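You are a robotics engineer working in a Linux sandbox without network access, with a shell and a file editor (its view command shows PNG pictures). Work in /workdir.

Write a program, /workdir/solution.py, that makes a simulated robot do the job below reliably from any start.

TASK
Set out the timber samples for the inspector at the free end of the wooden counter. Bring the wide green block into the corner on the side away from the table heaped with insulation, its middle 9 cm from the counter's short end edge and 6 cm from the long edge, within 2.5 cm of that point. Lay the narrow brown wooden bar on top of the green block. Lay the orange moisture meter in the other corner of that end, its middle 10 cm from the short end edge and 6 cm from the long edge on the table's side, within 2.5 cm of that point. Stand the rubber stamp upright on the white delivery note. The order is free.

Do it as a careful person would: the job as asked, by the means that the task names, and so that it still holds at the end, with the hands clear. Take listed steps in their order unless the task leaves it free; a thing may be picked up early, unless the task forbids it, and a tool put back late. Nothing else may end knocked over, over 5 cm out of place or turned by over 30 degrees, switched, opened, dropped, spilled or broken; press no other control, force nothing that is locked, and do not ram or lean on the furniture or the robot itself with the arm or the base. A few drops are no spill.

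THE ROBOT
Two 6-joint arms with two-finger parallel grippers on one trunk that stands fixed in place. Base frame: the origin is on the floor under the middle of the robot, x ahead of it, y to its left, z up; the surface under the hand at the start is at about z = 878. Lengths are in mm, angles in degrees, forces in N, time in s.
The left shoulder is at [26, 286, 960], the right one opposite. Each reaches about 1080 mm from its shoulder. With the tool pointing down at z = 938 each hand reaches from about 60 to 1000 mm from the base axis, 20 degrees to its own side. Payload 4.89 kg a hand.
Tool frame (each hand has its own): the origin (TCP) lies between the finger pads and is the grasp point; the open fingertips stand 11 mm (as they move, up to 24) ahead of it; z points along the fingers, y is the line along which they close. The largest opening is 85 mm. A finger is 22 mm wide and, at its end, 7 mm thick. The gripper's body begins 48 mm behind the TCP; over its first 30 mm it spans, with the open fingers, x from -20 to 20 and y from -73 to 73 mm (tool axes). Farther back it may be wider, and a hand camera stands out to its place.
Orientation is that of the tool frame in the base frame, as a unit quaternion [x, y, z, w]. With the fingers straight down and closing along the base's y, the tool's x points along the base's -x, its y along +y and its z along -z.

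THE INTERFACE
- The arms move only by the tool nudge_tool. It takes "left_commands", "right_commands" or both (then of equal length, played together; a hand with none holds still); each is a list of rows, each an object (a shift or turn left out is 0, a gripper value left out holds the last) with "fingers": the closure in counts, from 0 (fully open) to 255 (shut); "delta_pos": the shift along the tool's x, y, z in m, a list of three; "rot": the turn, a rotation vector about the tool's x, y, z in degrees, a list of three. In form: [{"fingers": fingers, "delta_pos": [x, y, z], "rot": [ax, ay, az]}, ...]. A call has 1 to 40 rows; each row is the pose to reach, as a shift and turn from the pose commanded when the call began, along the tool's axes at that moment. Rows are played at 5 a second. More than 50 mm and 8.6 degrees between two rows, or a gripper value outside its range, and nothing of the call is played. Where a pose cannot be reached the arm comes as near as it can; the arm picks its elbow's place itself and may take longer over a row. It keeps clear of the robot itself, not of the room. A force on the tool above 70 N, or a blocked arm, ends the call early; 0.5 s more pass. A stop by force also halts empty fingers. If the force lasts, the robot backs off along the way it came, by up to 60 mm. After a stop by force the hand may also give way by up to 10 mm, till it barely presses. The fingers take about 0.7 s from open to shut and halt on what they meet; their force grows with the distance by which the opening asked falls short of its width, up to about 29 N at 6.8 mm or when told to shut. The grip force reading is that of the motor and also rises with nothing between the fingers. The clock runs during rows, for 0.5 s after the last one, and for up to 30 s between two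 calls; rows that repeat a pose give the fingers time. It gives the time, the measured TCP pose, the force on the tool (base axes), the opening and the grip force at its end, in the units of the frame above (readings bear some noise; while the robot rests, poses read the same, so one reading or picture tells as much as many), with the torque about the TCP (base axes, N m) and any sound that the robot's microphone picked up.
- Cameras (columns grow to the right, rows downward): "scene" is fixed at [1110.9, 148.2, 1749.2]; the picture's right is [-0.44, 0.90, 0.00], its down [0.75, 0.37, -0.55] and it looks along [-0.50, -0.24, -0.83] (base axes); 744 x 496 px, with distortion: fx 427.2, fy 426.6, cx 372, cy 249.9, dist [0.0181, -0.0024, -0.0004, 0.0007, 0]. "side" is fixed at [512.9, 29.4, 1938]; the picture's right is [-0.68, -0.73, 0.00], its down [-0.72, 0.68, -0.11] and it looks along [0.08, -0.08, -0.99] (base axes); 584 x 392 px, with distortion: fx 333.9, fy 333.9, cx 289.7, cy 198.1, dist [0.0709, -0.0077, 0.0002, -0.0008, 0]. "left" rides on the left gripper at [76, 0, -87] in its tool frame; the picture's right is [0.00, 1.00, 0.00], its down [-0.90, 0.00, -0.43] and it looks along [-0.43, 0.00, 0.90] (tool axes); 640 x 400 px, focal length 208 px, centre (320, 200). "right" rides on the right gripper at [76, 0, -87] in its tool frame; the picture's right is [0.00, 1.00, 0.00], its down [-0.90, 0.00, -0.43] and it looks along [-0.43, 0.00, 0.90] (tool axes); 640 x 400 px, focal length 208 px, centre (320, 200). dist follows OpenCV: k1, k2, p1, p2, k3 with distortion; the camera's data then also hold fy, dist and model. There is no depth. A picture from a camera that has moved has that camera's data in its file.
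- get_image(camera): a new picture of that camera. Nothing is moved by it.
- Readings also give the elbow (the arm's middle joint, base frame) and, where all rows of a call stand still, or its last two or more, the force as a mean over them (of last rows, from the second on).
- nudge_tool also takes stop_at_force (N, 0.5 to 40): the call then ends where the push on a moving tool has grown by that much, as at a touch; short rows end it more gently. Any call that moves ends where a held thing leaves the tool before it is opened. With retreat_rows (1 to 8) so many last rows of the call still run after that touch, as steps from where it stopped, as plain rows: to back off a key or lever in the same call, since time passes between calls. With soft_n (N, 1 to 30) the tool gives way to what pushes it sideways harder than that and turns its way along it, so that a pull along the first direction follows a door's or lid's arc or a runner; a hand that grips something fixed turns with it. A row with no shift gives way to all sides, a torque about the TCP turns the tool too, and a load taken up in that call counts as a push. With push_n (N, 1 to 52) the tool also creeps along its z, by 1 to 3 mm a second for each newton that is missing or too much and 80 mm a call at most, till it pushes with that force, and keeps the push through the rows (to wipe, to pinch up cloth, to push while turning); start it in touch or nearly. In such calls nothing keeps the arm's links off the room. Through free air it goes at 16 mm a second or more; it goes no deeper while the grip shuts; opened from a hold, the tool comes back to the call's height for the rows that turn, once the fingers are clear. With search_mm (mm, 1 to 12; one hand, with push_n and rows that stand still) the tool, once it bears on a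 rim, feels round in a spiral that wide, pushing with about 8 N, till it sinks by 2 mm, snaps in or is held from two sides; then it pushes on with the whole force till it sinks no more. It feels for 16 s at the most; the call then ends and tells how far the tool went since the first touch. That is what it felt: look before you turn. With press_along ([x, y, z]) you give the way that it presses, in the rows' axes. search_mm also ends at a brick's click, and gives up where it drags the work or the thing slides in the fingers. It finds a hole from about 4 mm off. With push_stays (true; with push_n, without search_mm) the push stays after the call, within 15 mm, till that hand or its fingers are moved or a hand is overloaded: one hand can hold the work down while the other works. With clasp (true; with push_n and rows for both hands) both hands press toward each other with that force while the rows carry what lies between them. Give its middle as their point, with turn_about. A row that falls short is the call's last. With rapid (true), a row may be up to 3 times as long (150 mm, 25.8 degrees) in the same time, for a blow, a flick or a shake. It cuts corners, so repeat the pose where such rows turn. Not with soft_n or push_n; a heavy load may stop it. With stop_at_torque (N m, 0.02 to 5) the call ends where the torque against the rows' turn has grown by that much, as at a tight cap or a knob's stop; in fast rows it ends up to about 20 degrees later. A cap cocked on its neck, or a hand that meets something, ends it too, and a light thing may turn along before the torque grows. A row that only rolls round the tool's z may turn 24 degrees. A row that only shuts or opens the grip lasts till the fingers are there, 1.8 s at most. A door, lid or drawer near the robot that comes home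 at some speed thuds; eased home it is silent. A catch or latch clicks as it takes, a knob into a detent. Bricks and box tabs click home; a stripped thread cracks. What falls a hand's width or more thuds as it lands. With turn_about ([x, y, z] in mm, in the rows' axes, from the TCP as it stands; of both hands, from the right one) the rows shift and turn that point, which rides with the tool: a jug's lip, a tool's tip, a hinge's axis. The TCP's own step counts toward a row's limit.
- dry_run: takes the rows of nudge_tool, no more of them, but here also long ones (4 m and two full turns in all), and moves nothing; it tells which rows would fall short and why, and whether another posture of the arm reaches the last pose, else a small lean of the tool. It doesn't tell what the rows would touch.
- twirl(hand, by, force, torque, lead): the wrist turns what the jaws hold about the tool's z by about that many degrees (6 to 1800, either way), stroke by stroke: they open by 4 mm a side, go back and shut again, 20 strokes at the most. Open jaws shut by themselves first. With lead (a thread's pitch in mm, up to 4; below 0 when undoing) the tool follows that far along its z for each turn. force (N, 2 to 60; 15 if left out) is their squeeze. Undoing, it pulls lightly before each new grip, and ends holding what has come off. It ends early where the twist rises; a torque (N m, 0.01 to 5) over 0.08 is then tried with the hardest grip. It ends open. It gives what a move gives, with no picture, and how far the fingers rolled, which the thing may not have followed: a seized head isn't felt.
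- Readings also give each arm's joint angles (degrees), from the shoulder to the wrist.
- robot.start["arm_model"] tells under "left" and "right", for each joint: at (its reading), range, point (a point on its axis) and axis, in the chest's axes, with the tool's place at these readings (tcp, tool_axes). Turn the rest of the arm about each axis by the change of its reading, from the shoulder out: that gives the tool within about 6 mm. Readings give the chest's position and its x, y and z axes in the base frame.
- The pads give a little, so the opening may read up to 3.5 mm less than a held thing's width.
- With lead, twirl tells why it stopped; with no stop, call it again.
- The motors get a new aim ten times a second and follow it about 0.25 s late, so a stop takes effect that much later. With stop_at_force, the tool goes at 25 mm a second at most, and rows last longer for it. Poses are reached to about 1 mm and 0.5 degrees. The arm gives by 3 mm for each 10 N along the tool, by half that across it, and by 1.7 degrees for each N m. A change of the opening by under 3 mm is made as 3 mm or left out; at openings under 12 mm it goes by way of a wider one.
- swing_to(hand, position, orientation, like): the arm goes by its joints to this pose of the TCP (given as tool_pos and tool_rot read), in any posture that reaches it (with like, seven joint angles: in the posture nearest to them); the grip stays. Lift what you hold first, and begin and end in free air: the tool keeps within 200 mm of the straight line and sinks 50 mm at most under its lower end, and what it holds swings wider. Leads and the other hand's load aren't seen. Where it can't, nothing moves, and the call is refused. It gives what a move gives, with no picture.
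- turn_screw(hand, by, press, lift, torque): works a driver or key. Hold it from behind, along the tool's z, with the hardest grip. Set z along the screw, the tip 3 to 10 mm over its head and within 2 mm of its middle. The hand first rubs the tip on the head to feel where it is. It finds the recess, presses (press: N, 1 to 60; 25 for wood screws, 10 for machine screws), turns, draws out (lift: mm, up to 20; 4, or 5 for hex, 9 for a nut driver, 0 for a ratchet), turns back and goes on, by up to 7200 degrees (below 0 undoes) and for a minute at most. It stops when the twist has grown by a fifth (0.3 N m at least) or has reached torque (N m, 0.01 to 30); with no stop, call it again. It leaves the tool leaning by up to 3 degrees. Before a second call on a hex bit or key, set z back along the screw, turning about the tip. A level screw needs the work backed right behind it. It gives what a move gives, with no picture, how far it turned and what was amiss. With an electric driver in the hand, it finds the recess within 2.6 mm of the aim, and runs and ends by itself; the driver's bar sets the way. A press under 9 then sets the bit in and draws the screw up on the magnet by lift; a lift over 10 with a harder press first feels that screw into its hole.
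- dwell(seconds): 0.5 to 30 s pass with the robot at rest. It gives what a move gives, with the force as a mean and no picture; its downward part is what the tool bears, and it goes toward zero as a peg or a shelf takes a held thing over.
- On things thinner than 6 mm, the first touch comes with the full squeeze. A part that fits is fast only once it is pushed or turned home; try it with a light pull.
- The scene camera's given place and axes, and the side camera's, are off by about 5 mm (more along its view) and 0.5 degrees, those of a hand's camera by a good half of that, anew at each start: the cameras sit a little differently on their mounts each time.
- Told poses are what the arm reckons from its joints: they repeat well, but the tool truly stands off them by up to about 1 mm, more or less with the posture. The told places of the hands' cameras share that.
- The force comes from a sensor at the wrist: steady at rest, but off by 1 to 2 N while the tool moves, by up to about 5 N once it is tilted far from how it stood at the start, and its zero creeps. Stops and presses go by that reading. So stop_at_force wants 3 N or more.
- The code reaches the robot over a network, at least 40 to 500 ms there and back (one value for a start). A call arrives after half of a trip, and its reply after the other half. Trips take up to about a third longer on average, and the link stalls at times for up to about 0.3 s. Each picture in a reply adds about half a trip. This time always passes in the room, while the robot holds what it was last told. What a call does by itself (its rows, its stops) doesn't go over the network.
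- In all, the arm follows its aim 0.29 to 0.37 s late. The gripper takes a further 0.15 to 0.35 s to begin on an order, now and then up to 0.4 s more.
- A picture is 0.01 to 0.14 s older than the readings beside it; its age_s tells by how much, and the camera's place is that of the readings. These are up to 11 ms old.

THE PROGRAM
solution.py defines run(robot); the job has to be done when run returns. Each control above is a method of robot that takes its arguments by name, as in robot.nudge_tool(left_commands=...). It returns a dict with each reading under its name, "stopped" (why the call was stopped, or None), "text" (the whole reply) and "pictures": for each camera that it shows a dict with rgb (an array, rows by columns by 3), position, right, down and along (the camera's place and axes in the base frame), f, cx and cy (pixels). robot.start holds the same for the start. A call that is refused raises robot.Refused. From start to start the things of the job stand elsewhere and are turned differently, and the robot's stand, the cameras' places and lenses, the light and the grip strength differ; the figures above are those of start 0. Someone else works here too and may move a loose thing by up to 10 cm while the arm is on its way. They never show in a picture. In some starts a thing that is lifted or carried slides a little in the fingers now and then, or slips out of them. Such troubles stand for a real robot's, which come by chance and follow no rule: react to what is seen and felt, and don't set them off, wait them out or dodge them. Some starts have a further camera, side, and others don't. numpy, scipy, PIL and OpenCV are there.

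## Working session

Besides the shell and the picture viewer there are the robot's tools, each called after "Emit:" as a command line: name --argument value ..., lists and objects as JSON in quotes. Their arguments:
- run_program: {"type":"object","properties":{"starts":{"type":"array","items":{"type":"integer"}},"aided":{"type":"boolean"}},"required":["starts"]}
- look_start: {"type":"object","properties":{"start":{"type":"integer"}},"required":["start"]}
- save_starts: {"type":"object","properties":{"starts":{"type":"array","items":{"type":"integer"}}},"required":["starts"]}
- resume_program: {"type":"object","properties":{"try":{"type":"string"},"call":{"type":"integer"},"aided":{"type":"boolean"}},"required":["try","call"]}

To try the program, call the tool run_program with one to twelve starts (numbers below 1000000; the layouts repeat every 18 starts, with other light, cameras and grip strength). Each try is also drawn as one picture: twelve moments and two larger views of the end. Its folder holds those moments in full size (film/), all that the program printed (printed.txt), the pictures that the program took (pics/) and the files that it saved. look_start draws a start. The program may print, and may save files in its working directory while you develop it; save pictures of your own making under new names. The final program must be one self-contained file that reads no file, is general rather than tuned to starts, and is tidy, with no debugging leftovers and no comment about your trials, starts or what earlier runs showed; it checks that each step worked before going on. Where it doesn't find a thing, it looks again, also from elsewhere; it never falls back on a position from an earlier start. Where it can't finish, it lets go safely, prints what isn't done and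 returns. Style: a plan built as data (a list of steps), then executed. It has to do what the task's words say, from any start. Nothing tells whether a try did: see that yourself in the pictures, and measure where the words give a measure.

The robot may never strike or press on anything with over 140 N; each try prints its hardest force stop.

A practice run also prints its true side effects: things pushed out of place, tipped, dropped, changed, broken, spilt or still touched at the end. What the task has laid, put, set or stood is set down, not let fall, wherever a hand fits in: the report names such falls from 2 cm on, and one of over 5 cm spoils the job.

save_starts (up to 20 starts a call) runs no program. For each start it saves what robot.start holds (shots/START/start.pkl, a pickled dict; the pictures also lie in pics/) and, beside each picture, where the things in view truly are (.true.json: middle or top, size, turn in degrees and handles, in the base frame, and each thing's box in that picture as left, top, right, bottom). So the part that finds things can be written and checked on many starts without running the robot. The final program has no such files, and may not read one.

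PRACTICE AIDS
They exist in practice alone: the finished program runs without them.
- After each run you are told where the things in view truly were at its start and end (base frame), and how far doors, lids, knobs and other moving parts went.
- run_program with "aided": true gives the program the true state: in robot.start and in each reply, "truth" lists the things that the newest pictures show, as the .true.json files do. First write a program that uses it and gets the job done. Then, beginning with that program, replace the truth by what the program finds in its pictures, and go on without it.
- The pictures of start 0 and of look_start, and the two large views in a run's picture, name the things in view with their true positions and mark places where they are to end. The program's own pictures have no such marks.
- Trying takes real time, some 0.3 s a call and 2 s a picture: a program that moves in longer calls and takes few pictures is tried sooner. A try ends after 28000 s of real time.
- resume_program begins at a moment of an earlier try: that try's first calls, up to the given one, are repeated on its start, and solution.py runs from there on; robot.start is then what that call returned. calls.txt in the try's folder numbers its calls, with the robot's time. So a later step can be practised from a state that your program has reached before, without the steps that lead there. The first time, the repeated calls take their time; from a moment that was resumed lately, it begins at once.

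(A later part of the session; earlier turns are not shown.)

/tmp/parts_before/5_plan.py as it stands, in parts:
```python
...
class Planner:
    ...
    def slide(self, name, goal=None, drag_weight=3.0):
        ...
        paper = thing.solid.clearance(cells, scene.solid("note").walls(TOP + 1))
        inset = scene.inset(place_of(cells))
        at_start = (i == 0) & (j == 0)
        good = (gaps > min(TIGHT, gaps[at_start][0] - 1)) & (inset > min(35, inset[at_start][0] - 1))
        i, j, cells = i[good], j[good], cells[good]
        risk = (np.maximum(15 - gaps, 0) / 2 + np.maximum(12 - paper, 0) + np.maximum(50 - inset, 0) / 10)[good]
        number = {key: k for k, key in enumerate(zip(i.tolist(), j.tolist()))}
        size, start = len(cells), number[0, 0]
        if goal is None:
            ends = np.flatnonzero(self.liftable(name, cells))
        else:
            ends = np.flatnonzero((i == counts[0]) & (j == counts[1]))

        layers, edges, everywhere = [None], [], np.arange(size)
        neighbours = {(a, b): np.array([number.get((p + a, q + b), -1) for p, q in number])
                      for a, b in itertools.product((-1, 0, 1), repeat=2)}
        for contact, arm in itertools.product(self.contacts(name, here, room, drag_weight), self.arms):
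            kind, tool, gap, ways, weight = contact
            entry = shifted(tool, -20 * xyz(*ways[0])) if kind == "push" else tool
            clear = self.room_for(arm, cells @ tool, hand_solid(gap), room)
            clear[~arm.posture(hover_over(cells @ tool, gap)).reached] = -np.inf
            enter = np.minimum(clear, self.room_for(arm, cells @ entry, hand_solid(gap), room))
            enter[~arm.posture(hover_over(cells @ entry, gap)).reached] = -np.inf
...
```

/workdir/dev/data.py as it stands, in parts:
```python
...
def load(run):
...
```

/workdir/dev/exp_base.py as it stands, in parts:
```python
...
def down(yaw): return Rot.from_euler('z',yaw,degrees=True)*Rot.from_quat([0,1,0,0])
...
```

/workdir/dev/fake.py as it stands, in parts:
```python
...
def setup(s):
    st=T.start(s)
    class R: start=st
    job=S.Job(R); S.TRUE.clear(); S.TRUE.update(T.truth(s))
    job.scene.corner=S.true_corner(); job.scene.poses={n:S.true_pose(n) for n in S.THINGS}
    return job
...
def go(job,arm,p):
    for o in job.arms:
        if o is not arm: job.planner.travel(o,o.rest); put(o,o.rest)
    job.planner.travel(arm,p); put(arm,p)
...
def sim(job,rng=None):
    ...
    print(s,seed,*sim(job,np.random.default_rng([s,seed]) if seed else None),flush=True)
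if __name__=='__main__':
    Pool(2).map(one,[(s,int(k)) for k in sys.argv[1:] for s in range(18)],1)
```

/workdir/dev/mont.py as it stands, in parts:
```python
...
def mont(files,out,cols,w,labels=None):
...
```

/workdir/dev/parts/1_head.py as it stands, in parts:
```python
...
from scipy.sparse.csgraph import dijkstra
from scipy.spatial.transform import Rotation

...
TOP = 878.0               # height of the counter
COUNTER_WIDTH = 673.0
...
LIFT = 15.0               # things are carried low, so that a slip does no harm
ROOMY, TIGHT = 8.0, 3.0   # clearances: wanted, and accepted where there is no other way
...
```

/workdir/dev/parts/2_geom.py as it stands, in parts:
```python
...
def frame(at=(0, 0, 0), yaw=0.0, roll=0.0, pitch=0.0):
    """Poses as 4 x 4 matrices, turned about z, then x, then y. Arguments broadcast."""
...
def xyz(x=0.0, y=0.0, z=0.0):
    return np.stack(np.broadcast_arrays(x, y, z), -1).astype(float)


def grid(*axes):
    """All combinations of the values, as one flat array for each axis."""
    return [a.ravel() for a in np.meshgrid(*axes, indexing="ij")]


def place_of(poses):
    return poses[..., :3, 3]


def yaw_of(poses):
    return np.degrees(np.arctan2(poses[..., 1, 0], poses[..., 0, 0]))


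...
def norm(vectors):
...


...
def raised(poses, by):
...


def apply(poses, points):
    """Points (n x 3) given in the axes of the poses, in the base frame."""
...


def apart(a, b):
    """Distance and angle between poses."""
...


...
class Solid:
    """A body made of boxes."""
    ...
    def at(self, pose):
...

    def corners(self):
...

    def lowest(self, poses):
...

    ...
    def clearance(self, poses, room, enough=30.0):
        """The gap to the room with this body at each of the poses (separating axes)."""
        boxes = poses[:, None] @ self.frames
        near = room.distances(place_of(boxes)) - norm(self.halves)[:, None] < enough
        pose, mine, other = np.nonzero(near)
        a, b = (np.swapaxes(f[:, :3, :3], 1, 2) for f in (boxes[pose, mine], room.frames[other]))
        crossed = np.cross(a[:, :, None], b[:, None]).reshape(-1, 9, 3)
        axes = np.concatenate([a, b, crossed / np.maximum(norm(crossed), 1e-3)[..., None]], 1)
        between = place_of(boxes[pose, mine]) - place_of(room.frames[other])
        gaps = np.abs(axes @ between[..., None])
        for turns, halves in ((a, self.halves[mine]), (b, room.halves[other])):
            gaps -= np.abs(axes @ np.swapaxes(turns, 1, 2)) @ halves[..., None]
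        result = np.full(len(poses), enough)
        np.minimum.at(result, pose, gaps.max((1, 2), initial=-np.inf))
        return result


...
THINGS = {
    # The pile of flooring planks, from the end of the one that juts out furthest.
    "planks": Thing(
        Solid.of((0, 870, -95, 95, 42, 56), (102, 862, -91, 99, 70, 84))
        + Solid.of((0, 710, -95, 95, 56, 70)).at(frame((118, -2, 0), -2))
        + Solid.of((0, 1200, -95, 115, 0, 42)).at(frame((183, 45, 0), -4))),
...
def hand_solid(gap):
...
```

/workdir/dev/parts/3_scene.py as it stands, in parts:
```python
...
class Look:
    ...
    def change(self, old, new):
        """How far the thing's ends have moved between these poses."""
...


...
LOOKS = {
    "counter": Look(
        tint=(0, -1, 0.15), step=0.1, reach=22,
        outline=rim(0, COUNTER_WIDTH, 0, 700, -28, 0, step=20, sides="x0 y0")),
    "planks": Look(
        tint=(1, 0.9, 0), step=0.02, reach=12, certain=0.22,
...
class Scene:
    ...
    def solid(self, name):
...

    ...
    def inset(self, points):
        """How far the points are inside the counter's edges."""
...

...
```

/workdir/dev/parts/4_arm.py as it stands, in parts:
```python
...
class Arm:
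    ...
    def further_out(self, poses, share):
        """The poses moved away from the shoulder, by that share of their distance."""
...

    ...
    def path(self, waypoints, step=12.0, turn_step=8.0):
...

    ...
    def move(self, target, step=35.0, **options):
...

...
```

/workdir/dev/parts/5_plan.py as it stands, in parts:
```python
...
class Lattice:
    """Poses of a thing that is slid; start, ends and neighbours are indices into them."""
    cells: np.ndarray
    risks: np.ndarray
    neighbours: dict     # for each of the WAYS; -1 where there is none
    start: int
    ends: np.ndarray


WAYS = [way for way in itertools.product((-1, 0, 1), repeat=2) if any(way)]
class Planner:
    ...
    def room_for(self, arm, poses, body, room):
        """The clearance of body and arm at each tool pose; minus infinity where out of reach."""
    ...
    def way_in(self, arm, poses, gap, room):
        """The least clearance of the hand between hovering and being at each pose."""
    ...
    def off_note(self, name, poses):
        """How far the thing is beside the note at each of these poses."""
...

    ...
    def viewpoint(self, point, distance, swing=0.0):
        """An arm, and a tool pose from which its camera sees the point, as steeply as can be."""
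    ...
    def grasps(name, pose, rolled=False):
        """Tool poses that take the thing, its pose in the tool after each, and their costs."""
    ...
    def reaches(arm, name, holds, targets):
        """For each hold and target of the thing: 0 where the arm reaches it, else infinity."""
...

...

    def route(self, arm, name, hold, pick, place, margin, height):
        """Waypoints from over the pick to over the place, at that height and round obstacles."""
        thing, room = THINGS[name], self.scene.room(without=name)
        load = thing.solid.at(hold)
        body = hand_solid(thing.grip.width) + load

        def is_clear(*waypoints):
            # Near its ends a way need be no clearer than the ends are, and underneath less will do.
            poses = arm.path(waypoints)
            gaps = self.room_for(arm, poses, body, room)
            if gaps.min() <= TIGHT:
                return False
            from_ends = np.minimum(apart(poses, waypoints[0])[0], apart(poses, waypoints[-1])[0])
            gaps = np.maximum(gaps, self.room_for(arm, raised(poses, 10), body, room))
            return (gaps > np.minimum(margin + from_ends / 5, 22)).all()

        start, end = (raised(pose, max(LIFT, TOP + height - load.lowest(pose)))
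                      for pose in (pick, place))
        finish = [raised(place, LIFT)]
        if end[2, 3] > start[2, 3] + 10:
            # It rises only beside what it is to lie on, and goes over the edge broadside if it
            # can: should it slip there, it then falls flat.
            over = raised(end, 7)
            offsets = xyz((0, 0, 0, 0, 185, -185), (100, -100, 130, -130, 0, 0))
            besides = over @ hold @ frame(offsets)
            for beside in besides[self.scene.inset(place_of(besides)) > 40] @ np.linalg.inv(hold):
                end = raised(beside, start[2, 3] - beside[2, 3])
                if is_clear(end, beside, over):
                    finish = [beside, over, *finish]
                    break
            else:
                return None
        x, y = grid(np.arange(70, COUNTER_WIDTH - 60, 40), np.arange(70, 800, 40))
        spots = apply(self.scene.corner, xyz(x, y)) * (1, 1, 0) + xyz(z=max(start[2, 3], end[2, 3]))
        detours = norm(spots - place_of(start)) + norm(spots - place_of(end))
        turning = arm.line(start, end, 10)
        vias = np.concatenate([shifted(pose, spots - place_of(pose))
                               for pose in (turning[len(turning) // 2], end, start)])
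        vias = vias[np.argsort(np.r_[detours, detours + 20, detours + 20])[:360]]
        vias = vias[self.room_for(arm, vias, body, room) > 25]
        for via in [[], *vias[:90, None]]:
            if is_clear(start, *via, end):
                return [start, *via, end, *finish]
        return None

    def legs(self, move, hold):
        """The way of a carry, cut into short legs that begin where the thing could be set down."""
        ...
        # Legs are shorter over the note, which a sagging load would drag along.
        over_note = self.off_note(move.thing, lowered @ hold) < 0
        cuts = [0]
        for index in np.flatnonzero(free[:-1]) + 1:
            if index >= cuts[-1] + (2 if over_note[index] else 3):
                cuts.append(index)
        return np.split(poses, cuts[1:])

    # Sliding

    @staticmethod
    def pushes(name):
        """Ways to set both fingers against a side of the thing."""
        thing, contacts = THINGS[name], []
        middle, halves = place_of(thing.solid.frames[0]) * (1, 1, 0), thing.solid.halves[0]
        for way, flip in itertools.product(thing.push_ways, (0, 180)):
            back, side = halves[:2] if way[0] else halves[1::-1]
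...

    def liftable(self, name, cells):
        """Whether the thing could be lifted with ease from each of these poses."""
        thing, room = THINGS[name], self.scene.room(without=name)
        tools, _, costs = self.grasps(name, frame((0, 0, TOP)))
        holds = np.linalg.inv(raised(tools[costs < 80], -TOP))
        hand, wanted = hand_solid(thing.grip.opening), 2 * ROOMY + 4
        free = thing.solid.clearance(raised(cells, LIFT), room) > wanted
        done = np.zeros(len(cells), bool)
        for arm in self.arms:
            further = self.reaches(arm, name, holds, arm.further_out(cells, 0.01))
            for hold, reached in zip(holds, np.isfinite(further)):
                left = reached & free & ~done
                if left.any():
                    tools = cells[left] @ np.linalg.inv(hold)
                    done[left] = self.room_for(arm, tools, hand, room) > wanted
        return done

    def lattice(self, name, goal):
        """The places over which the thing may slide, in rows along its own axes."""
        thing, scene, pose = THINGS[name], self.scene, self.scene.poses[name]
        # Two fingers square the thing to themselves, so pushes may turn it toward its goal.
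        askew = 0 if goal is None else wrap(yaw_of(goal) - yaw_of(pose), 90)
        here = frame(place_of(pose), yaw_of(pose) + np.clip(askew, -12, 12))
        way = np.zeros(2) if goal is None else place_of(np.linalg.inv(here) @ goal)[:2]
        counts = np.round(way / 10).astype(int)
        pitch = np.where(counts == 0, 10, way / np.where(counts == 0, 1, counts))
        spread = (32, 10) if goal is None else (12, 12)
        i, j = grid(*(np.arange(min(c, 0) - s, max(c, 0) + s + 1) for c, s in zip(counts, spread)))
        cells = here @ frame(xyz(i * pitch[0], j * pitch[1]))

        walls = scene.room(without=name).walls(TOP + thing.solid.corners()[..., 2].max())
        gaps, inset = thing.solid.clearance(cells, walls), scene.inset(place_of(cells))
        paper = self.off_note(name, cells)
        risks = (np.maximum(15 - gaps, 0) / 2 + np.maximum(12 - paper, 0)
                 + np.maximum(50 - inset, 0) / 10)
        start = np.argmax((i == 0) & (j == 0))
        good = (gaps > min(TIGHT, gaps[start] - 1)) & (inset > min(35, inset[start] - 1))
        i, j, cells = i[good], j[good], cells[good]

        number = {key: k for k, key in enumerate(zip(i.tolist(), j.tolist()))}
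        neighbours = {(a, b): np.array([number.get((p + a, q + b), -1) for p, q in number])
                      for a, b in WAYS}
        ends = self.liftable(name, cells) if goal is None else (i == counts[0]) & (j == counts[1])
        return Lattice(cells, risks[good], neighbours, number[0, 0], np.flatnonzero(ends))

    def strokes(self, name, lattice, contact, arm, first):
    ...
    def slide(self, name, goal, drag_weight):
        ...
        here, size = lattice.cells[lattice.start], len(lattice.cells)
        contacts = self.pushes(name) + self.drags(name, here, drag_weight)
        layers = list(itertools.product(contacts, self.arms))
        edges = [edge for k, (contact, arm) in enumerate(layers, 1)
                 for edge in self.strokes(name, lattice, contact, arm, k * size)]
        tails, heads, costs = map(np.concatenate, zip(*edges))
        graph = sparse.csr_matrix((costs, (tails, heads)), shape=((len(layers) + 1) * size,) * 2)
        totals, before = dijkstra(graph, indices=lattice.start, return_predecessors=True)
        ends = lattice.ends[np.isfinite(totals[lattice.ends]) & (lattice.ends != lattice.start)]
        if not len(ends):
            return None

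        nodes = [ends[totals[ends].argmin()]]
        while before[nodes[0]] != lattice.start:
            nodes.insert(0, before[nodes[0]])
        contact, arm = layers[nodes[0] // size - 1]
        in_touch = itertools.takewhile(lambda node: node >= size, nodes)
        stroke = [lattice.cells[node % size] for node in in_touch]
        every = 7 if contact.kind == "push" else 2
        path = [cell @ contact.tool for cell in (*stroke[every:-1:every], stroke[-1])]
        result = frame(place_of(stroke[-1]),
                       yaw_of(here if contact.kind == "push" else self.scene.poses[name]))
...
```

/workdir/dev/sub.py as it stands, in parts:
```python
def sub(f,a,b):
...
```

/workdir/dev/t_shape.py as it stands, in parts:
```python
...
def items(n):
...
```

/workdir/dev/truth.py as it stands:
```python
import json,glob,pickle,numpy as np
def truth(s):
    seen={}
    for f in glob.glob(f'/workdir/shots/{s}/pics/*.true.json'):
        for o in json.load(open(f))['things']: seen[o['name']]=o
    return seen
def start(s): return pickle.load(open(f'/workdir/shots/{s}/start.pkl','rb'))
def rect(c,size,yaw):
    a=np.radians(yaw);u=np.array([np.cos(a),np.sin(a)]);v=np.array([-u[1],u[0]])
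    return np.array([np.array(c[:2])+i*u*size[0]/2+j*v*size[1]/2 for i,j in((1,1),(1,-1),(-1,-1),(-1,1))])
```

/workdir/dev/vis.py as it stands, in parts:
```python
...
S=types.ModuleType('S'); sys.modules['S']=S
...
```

View /workdir/dev/m1.png

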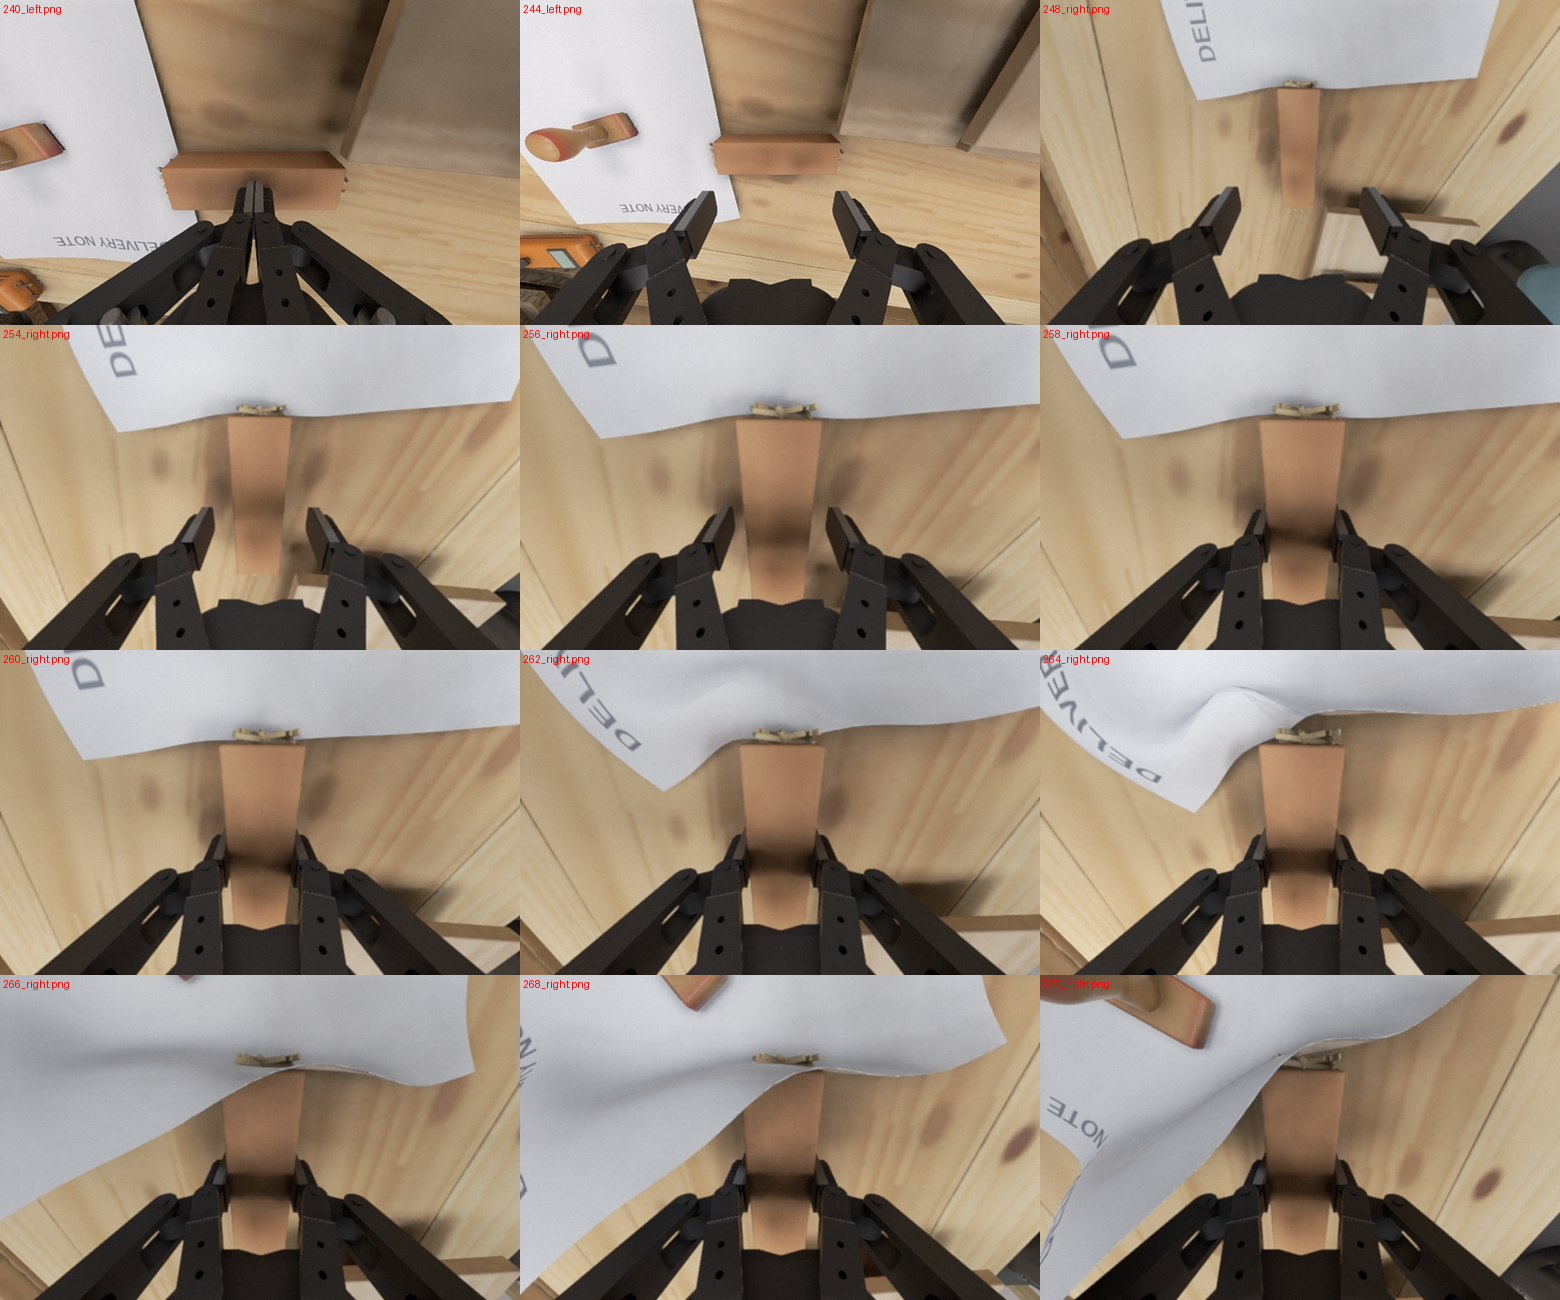

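```bash
cd /workdir && cat > dev/t_map.py <<'E'
from fake import *
def draw_scene(job,extra=(),title=''):
    sc=job.scene; im=np.full((520,520,3),255,np.uint8); inv=np.linalg.inv(sc.corner)
    def px(P): q=S.apply(inv,P); return np.int32(np.c_[q[:,0]*.7+25,500-q[:,1]*.7])
    def poly(sol,col,t=1):
        for c in sol.corners(): cv2.polylines(im,[cv2.convexHull(px(c))],True,col,t,cv2.LINE_AA)
    cv2.polylines(im,[px(S.apply(sc.corner,S.xyz((0,0,673,673),(900,0,0,900))))],False,(0,0,0))
    for s in S.SEAMS: cv2.polylines(im,[px(S.apply(sc.corner,S.xyz(s,(900,0))))],False,(200,200,200))
    for n,col in dict(planks=(150,120,60),note=(0,0,255),meter=(255,128,0),block=(0,160,0),bar=(140,40,0),stamp=(255,0,0)).items(): poly(sc.solid(n),col,2)
    for sol,col in extra: poly(sol,col)
    cv2.putText(im,title,(5,15),0,.5,(0,0,0)); return im
def plan(s,only=('bar','block','meter','stamp')):
    job=setup(s); ex=[]; first=dict(job.scene.poses); nm=job.next_move; info=[]
    for p in S.apply(job.scene.corner,S.xyz((540,130,130,540),(130,130,500,560))): go(job,*job.planner.viewpoint(p,420))
    def spy(step,easy):
        m=nm(step,easy)
        if m:
            hold=np.linalg.inv(m.path[-1])@m.result; P=m.arm.path(m.path[1:] if len(m.path)>2 else m.path,30,15)@hold
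            off=job.planner.off_note(m.thing,S.frame(S.place_of(P)*(1,1,0)+S.xyz(z=S.TOP),S.yaw_of(P)))
            info.append(f'{m.kind[0]}:{m.thing}:{off.min():.0f}/{(off<0).sum()}/{len(off)}')
            if m.thing in only:
                ex.extend((S.Solid(*(a[:1] for a in (S.THINGS[m.thing].solid.frames,S.THINGS[m.thing].solid.halves))).at(p),dict(carry=(0,200,200),push=(200,0,200),drag=(90,90,90))[m.kind]) for p in P)
        return m
    job.next_move=spy; r=sim(job); job.scene.poses=first; print(s,r[0],*info,flush=True)
    return draw_scene(job,ex,str(s))
if __name__=='__main__':
    ims=Pool(2).map(plan,[int(a) for a in sys.argv[1:]],1); mont(ims[:9],'dev/m1.png',3,480,['']*9)
    if len(ims)>9: mont(ims[9:],'dev/m2.png',3,480,['']*9)
E
dev/py dev/t_map.py 17 10 12 1 14 15 4 3 0 2 5 6 7 8 9 11 13 16
```

```text
17 OK   c:stamp:0/0/11 d:block:30/0/10 p:block:30/0/6 c:meter:0/0/21 d:bar:0/0/3 c:bar:0/0/21
12 OK   c:stamp:0/0/11 d:block:30/0/3 c:meter:23/0/10 c:meter:0/0/16 d:bar:30/0/2 c:bar:0/0/26
10 OK   c:stamp:0/0/13 d:block:30/0/1 p:block:30/0/6 c:meter:0/0/19 c:meter:0/0/23 d:bar:13/0/2 p:bar:18/0/2 c:bar:0/0/27
14 OK   c:stamp:0/0/13 d:block:30/0/10 p:block:30/0/6 c:bar:0/0/24 c:meter:30/0/12 c:meter:0/0/16
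1 OK   c:stamp:0/0/13 d:block:17/0/5 p:block:17/0/6 p:block:30/0/3 c:meter:0/0/17 d:bar:30/0/5 c:bar:0/0/27
15 OK   c:stamp:0/0/11 d:block:30/0/3 p:block:30/0/6 c:bar:0/0/27 c:meter:3/0/7 c:meter:0/0/16
4 OK   c:stamp:0/0/15 p:block:30/0/4 p:block:30/0/3 c:bar:0/0/26 d:meter:30/0/12 c:meter:26/0/10 c:meter:0/0/17
0 OK   c:stamp:0/0/13 p:block:30/0/5 c:bar:0/0/27 c:meter:11/0/10 c:meter:0/0/17
2 OK   c:stamp:0/0/14 d:block:30/0/11 p:block:30/0/6 c:bar:0/0/27 c:meter:20/0/10
5 OK   c:stamp:0/0/15 p:block:30/0/2 p:block:30/0/3 c:bar:0/0/26 d:meter:30/0/1 c:meter:17/0/10 c:meter:0/0/13
3 OK   c:stamp:0/0/15 d:block:11/0/7 p:block:11/0/3 d:block:15/0/5 p:block:30/0/5 c:bar:0/0/27 c:meter:17/0/12
7 OK   c:stamp:0/0/11 d:block:30/0/3 p:block:30/0/6 c:bar:0/0/25 c:meter:30/0/13 c:meter:0/0/18
6 OK   c:stamp:0/0/11 d:block:30/0/4 p:block:30/0/6 c:bar:0/0/26 d:meter:30/0/1 c:meter:26/0/10 c:meter:0/0/16
9 OK   c:stamp:0/0/12 p:block:30/0/2 p:block:30/0/4 c:bar:0/0/27 c:meter:3/0/15
11 OK   c:stamp:0/0/13 d:block:30/0/11 p:block:30/0/5 c:bar:0/0/24 c:meter:17/0/23
8 OK   c:stamp:0/0/14 d:block:29/0/7 p:block:29/0/6 p:block:30/0/3 c:meter:0/0/17 c:bar:0/0/28
13 OK   c:stamp:0/0/13 d:block:30/0/10 p:block:30/0/6 c:bar:0/0/28 c:meter:30/0/10 c:meter:0/0/16
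16 OK   c:stamp:0/0/14 d:block:30/0/5 p:block:30/0/6 c:bar:0/0/27 c:meter:4/0/19
```

View /workdir/dev/m1.png

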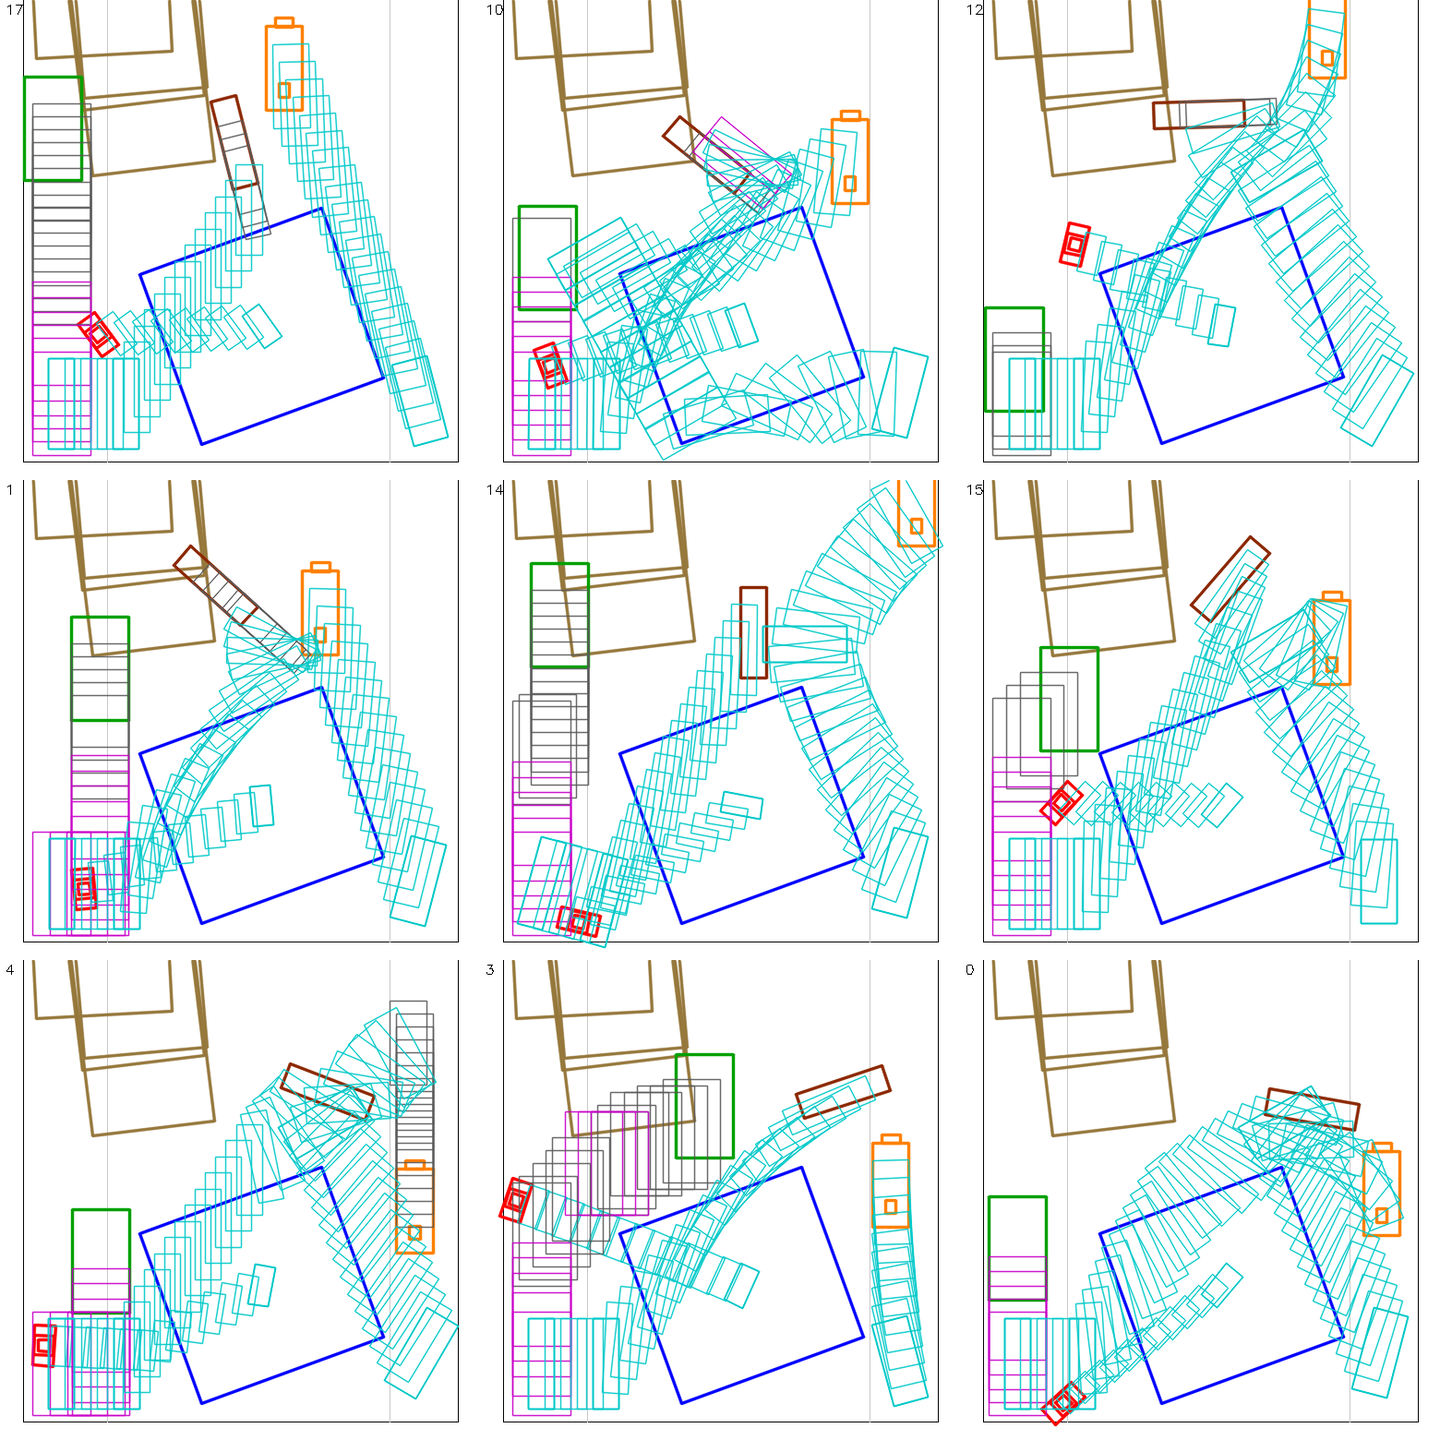

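```bash
cd /workdir
cat > /tmp/t.py <<'E'
import json,glob
N={"rough cleat": "bar", "moisture meter": "meter", "rubber stamp": "stamp"}; Z=dict(bar=897,meter=892,stamp=917)
import collections
ev=collections.defaultdict(list); legs=collections.Counter()
for f in sorted(glob.glob('runs/0*/log.json')):
    if f[5:8] in('012','009') : continue
    prev=None
    for e in json.load(open(f)):
        for s in e.get('sag',[]):
            t=e['truth'] or []; t=t['things'] if isinstance(t,dict) else t
            z=[round(o['centre'][2]-Z[s[0]]) for o in t if N.get(o['name'])==s[0]]
            legs[s[0]]+=1
            if s[1]>7: ev[s[0]].append((prev,s[1],z[0] if z else None))
            prev=s[1]
for k,v in ev.items(): print(k,legs[k],len(v),'(previous sag, sag, true height):',v)
E
python3 /tmp/t.py; grep -c 'slipped out' runs/0*/printed.txt | grep -v ':0'; grep -n 'LIFT' dev/parts/*.py | cut -c11-150
```

```text
bar 412 8 (previous sag, sag, true height): [(0.0, 13.0, 0), (3.0, 20.0, 0), (4.0, 12.0, 0), (-1, 8, 5), (0, 14, 0), (3, 15, 0), (2, 10, 2), (0, 16, 0)]
meter 460 9 (previous sag, sag, true height): [(2, 14, 0), (1, 15, 0), (0, 15, 0), (-1, 11, 0), (1, 11, 0), (3, 14, 0), (0, 13, 0), (-1, 15, 0), (-1, 15, 0)]
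stamp 265 2 (previous sag, sag, true height): [(1, 16, 0), (1, 19, 0)]
runs/008_start4/printed.txt:1
runs/011_start13/printed.txt:2
runs/012_start4/printed.txt:2
runs/012_start9/printed.txt:1
runs/015_start109/printed.txt:3
1_head.py:44:LIFT = 15.0               # things are carried low, so that a slip does no harm
5_plan.py:26:EASY = Leeway(ROOMY, (LIFT,))
5_plan.py:27:USUAL = Leeway(ROOMY, (LIFT, 50))
5_plan.py:28:LAST_RESORT = Leeway(TIGHT, (LIFT, 50, 70, 95), rolled=True)
5_plan.py:153:        gaps = np.minimum(gaps, thing.solid.clearance(raised(tools @ holds, LIFT), room))
5_plan.py:154:        good = (gaps > leeway.margin) & arm.posture(raised(tools, LIFT + 10)).reached
5_plan.py:164:        good = arm.posture(raised(tools, LIFT + 5)).reached & arm.posture(hovers).reached
5_plan.py:194:        good = thing.solid.clearance(raised(goals, LIFT), room) > TIGHT
5_plan.py:238:        start, end = (raised(pose, max(LIFT, TOP + height - load.lowest(pose)))
5_plan.py:240:        finish = [raised(place, LIFT)]
5_plan.py:342:        free = thing.solid.clearance(raised(cells, LIFT), room) > wanted
```

```bash
cd /workdir && cp -r dev/parts dev/parts_015 && cat > /tmp/e.py <<'E'
import sys; sys.path.insert(0,'/workdir/dev')
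from sub import sub
sub('1_head.py','from scipy.spatial.transform','from scipy.spatial import cKDTree\nfrom scipy.spatial.transform')
sub('2_geom.py','''        """The gap to the room with this body at each of the poses (separating axes)."""''',
'''        """The gap to the room with this body at each of the poses; below 0 where they overlap."""''')
sub('2_geom.py','''        axes = np.concatenate([a, b, crossed / np.maximum(norm(crossed), 1e-3)[..., None]], 1)
''','''        crossed = np.where(norm(crossed)[..., None] > 1e-3, crossed, a[:, :1])
        axes = np.concatenate([a, b, crossed / norm(crossed)[..., None]], 1)
''')
s=open('/workdir/dev/parts/5_plan.py').read()
a=s.index('    def route(self'); b=s.index('    # Sliding')
s=s[:a]+'''    def route(self, arm, name, hold, pick, place, margin, height):
        """Waypoints from over the pick to over the place, at that height and round obstacles."""
        thing, room = THINGS[name], self.scene.room(without=name)
        load = thing.solid.at(hold)
        body = hand_solid(thing.grip.width) + load
        start = raised(pick, max(LIFT, TOP + height - load.lowest(pick)))
        finishes = [[raised(place, LIFT)]]
        if place[2, 3] + LIFT > start[2, 3] + 10:
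            # It rises only beside what it is to lie on, and goes over the edge broadside if it
            # can: should it slip there, it then falls flat.
            over = raised(place, LIFT + 7)
            offsets = xyz((0, 0, 0, 0, 185, -185), (100, -100, 130, -130, 0, 0))
            besides = over @ hold @ frame(offsets)
            besides = besides[self.scene.inset(place_of(besides)) > 40] @ np.linalg.inv(hold)
            finishes = [[beside, over, raised(place, LIFT)] for beside in besides]
        for finish in finishes:
            end = raised(finish[0], start[2, 3] - finish[0][2, 3])
            if self.room_for(arm, arm.path([end, *finish]), body, room).min() > margin:
                way = self.level_way(arm, name, hold, body, start, end, margin)
                return way and way + finish
        return None

    def level_way(self, arm, name, hold, body, start, end, margin):
        """The best way through a lattice of the load's places and turns, or None."""
        scene, room = self.scene, self.scene.room(without=name)
        x, y, yaw = grid(np.arange(50, COUNTER_WIDTH - 40, 20), range(50, 800, 20),
                         range(0, 360, 15))
        loads = scene.corner @ frame(xyz(x, y, (start @ hold)[2, 3] - TOP), yaw)
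        tools = np.concatenate([[start, end], loads @ np.linalg.inv(hold)])
        gaps = self.room_for(arm, tools, body, room)
        # Near its ends a way need be no clearer than the ends are.
        from_ends = np.minimum(apart(tools, start)[0], apart(tools, end)[0])
        good = (gaps > np.minimum(margin + from_ends / 8, 2 * margin + 4)) | (from_ends == 0)
        tools, loads, gaps = tools[good], tools[good] @ hold, np.maximum(gaps[good], 0)
        # A load that slips over the note drags it along; one that slips near an edge may fall off.
        rates = (1 + np.maximum(28 - gaps, 0) / 4 + 8 * (self.off_note(name, loads) < 6)
                 + np.maximum(75 - scene.inset(place_of(loads)), 0) / 15)
        keys = np.c_[place_of(loads), 75 * loads[:, :2, 0]]
        a, b = cKDTree(keys).query_pairs(35, output_type="ndarray").T
        costs = (norm(keys[a] - keys[b]) + 1) * (rates[a] + rates[b])
        graph = sparse.csr_matrix((costs, (a, b)), shape=(len(keys),) * 2)
        _, onward = dijkstra(graph, directed=False, indices=1, return_predecessors=True)
        nodes = [0]
        while onward[nodes[-1]] >= 0:
            nodes.append(onward[nodes[-1]])
        way = list(tools[nodes])
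        if nodes[-1] == 1 and self.room_for(arm, arm.path(way), body, room).min() > TIGHT:
            return way
        return None

    def legs(self, move, hold):
        """The way of a carry, cut into short legs that begin where the thing could be set down."""
        thing, room = THINGS[move.thing], self.scene.room(without=move.thing)
        poses = move.arm.path(move.path[1:-1], 15.0, 5.5)
        lowered = raised(poses, TOP - thing.solid.lowest(poses @ hold))
        free = np.minimum(self.way_in(move.arm, lowered, thing.grip.opening, room),
                          thing.solid.clearance(lowered @ hold, room)) > ROOMY
        free &= self.scene.inset(place_of(lowered @ hold)) > 40
        lengths = np.where(self.off_note(move.thing, lowered @ hold) < 6, 18, 36)
        cuts, last = [], move.path[1]
        for index in np.flatnonzero(free[:-1]):
            if LOOKS[move.thing].change(last @ hold, poses[index] @ hold) > lengths[index]:
                cuts.append(index + 1)
                last = poses[index]
        return np.split(poses, cuts)

'''+s[b:]
a=s.index('    def liftable(self'); b=s.index('    def lattice(self')
s=s[:a]+'''    def lifting_costs(self, name, cells):
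        """For each of the thing's poses: 0 with ample room to lift it, infinity with too little."""
        thing, room = THINGS[name], self.scene.room(without=name)
        tools, _, costs = self.grasps(name, frame((0, 0, TOP)))
        holds = np.linalg.inv(raised(tools[costs < 80], -TOP))
        hand, ample = hand_solid(thing.grip.opening), 2 * ROOMY + 4
        most = thing.solid.clearance(raised(cells, LIFT), room, ample)
        best = np.full(len(cells), ROOMY + 3)
        for arm in self.arms:
            further = self.reaches(arm, name, holds, arm.further_out(cells, 0.01))
            for hold, reached in zip(holds, np.isfinite(further)):
                left = reached & (best < most)
                if left.any():
                    gaps = self.room_for(arm, cells[left] @ np.linalg.inv(hold), hand, room)
                    best[left] = np.clip(gaps, best[left], most[left])
        return np.where(best > ROOMY + 3, 50 * (ample - best), np.inf)

'''+s[b:]
open('/workdir/dev/parts/5_plan.py','w').write(s)
sub('5_plan.py','''    """Poses of a thing that is slid; start, ends and neighbours are indices into them."""
    cells: np.ndarray
    risks: np.ndarray
    neighbours: dict     # for each of the WAYS; -1 where there is none
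    start: int
    ends: np.ndarray
''','''    """Poses of a thing that is slid; start and neighbours are indices into them."""
    cells: np.ndarray
    risks: np.ndarray
    end_costs: np.ndarray   # infinity where it may not end
    neighbours: dict        # for each of the WAYS; -1 where there is none
    start: int
''')
sub('5_plan.py','''        paper = self.off_note(name, cells)
        risks = (np.maximum(15 - gaps, 0) / 2 + np.maximum(12 - paper, 0)
                 + np.maximum(50 - inset, 0) / 10)
''','''        # What slides into the note's edge shoves the note or hooks it.
        paper = self.off_note(name, cells)
        risks = (np.maximum(15 - gaps, 0) / 2 + np.maximum(15 - paper, 0) + 80 * (paper < 6)
                 + np.maximum(50 - inset, 0) / 10)
''')
sub('5_plan.py','''        ends = self.liftable(name, cells) if goal is None else (i == counts[0]) & (j == counts[1])
        return Lattice(cells, risks[good], neighbours, number[0, 0], np.flatnonzero(ends))
''','''        if goal is None:
            end_costs = self.lifting_costs(name, cells)
        else:
            end_costs = np.where((i == counts[0]) & (j == counts[1]), 0, np.inf)
        end_costs[number[0, 0]] = np.inf
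        return Lattice(cells, risks[good], end_costs, neighbours, number[0, 0])
''')
sub('5_plan.py','''        ends = lattice.ends[np.isfinite(totals[lattice.ends]) & (lattice.ends != lattice.start)]
        if not len(ends):
            return None

        nodes = [ends[totals[ends].argmin()]]
''','''        totals = totals[:size] + lattice.end_costs
        if np.isinf(totals.min()):
            return None

        nodes = [totals.argmin()]
''')
E
python3 /tmp/e.py && time dev/py dev/t_map.py 17 10 12 1 14 15 4 3 0 2 5 6 7 8 9 11 13 16
```

```text
17 OK   c:stamp:-173/11/16 d:block:30/0/10 p:block:30/0/6 c:meter:8/0/29 d:bar:20/0/2 c:bar:6/0/44
10 OK   c:stamp:-166/11/17 d:block:30/0/1 p:block:30/0/6 c:meter:-68/10/33 c:meter:-106/17/46 d:bar:13/0/2 p:bar:18/0/2 c:bar:8/0/47
12 OK   c:stamp:-175/10/16 d:block:30/0/3 c:meter:23/0/16 c:meter:-23/10/26 d:bar:30/0/2 c:bar:8/0/45
1 OK   c:stamp:-173/11/17 d:block:17/0/5 p:block:17/0/6 p:block:30/0/3 c:meter:5/0/25 d:bar:30/0/5 c:bar:8/0/47
14 OK   c:stamp:-169/10/15 d:block:30/0/10 p:block:30/0/6 c:bar:8/0/43 c:meter:30/0/18 c:meter:-3/1/28
15 OK   c:stamp:-169/12/14 d:block:30/0/3 p:block:30/0/6 c:bar:8/0/44 c:meter:4/0/11 c:meter:-4/1/29
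4 OK   c:stamp:-175/10/19 p:block:30/0/4 p:block:30/0/3 c:bar:5/0/44 d:meter:30/0/12 c:meter:25/0/17 c:meter:4/0/25
0 OK   c:stamp:-169/10/15 p:block:30/0/5 c:bar:7/0/46 c:meter:11/0/19 c:meter:5/0/26
2 OK   c:stamp:-173/11/20 d:block:30/0/11 p:block:30/0/6 c:bar:8/0/46 c:meter:8/0/15
3 OK   c:stamp:-173/9/21 d:block:11/0/7 p:block:11/0/3 d:block:15/0/5 p:block:30/0/5 c:bar:8/0/42 c:meter:8/0/17
5 OK   c:stamp:-169/10/17 p:block:30/0/2 p:block:30/0/3 c:bar:7/0/47 d:meter:30/0/1 c:meter:17/0/16 c:meter:7/0/19
6 OK   c:stamp:-173/10/15 d:block:30/0/4 p:block:30/0/6 c:bar:7/0/47 d:meter:30/0/1 c:meter:25/0/17 c:meter:4/0/25
7 OK   c:stamp:-173/11/15 d:block:30/0/3 p:block:30/0/6 c:bar:8/0/43 c:meter:30/0/15 c:meter:2/0/32
9 OK   c:stamp:-166/10/15 p:block:30/0/2 p:block:30/0/4 c:bar:7/0/43 c:meter:3/0/23
8 OK   c:stamp:-169/10/26 d:block:29/0/7 p:block:29/0/6 p:block:30/0/3 c:bar:-95/14/58 c:meter:6/0/32
11 OK   c:stamp:-169/10/21 d:block:30/0/11 p:block:30/0/5 c:bar:6/0/38 c:meter:8/0/36
13 OK   c:stamp:-169/10/20 d:block:30/0/10 p:block:30/0/6 c:bar:8/0/49 c:meter:30/0/15 c:meter:-3/1/28
16 OK   c:stamp:-166/11/19 d:block:30/0/5 p:block:30/0/6 c:bar:8/0/50 c:meter:8/0/28
real	1m34.185s
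user	2m40.556s
sys	0m16.054s
```

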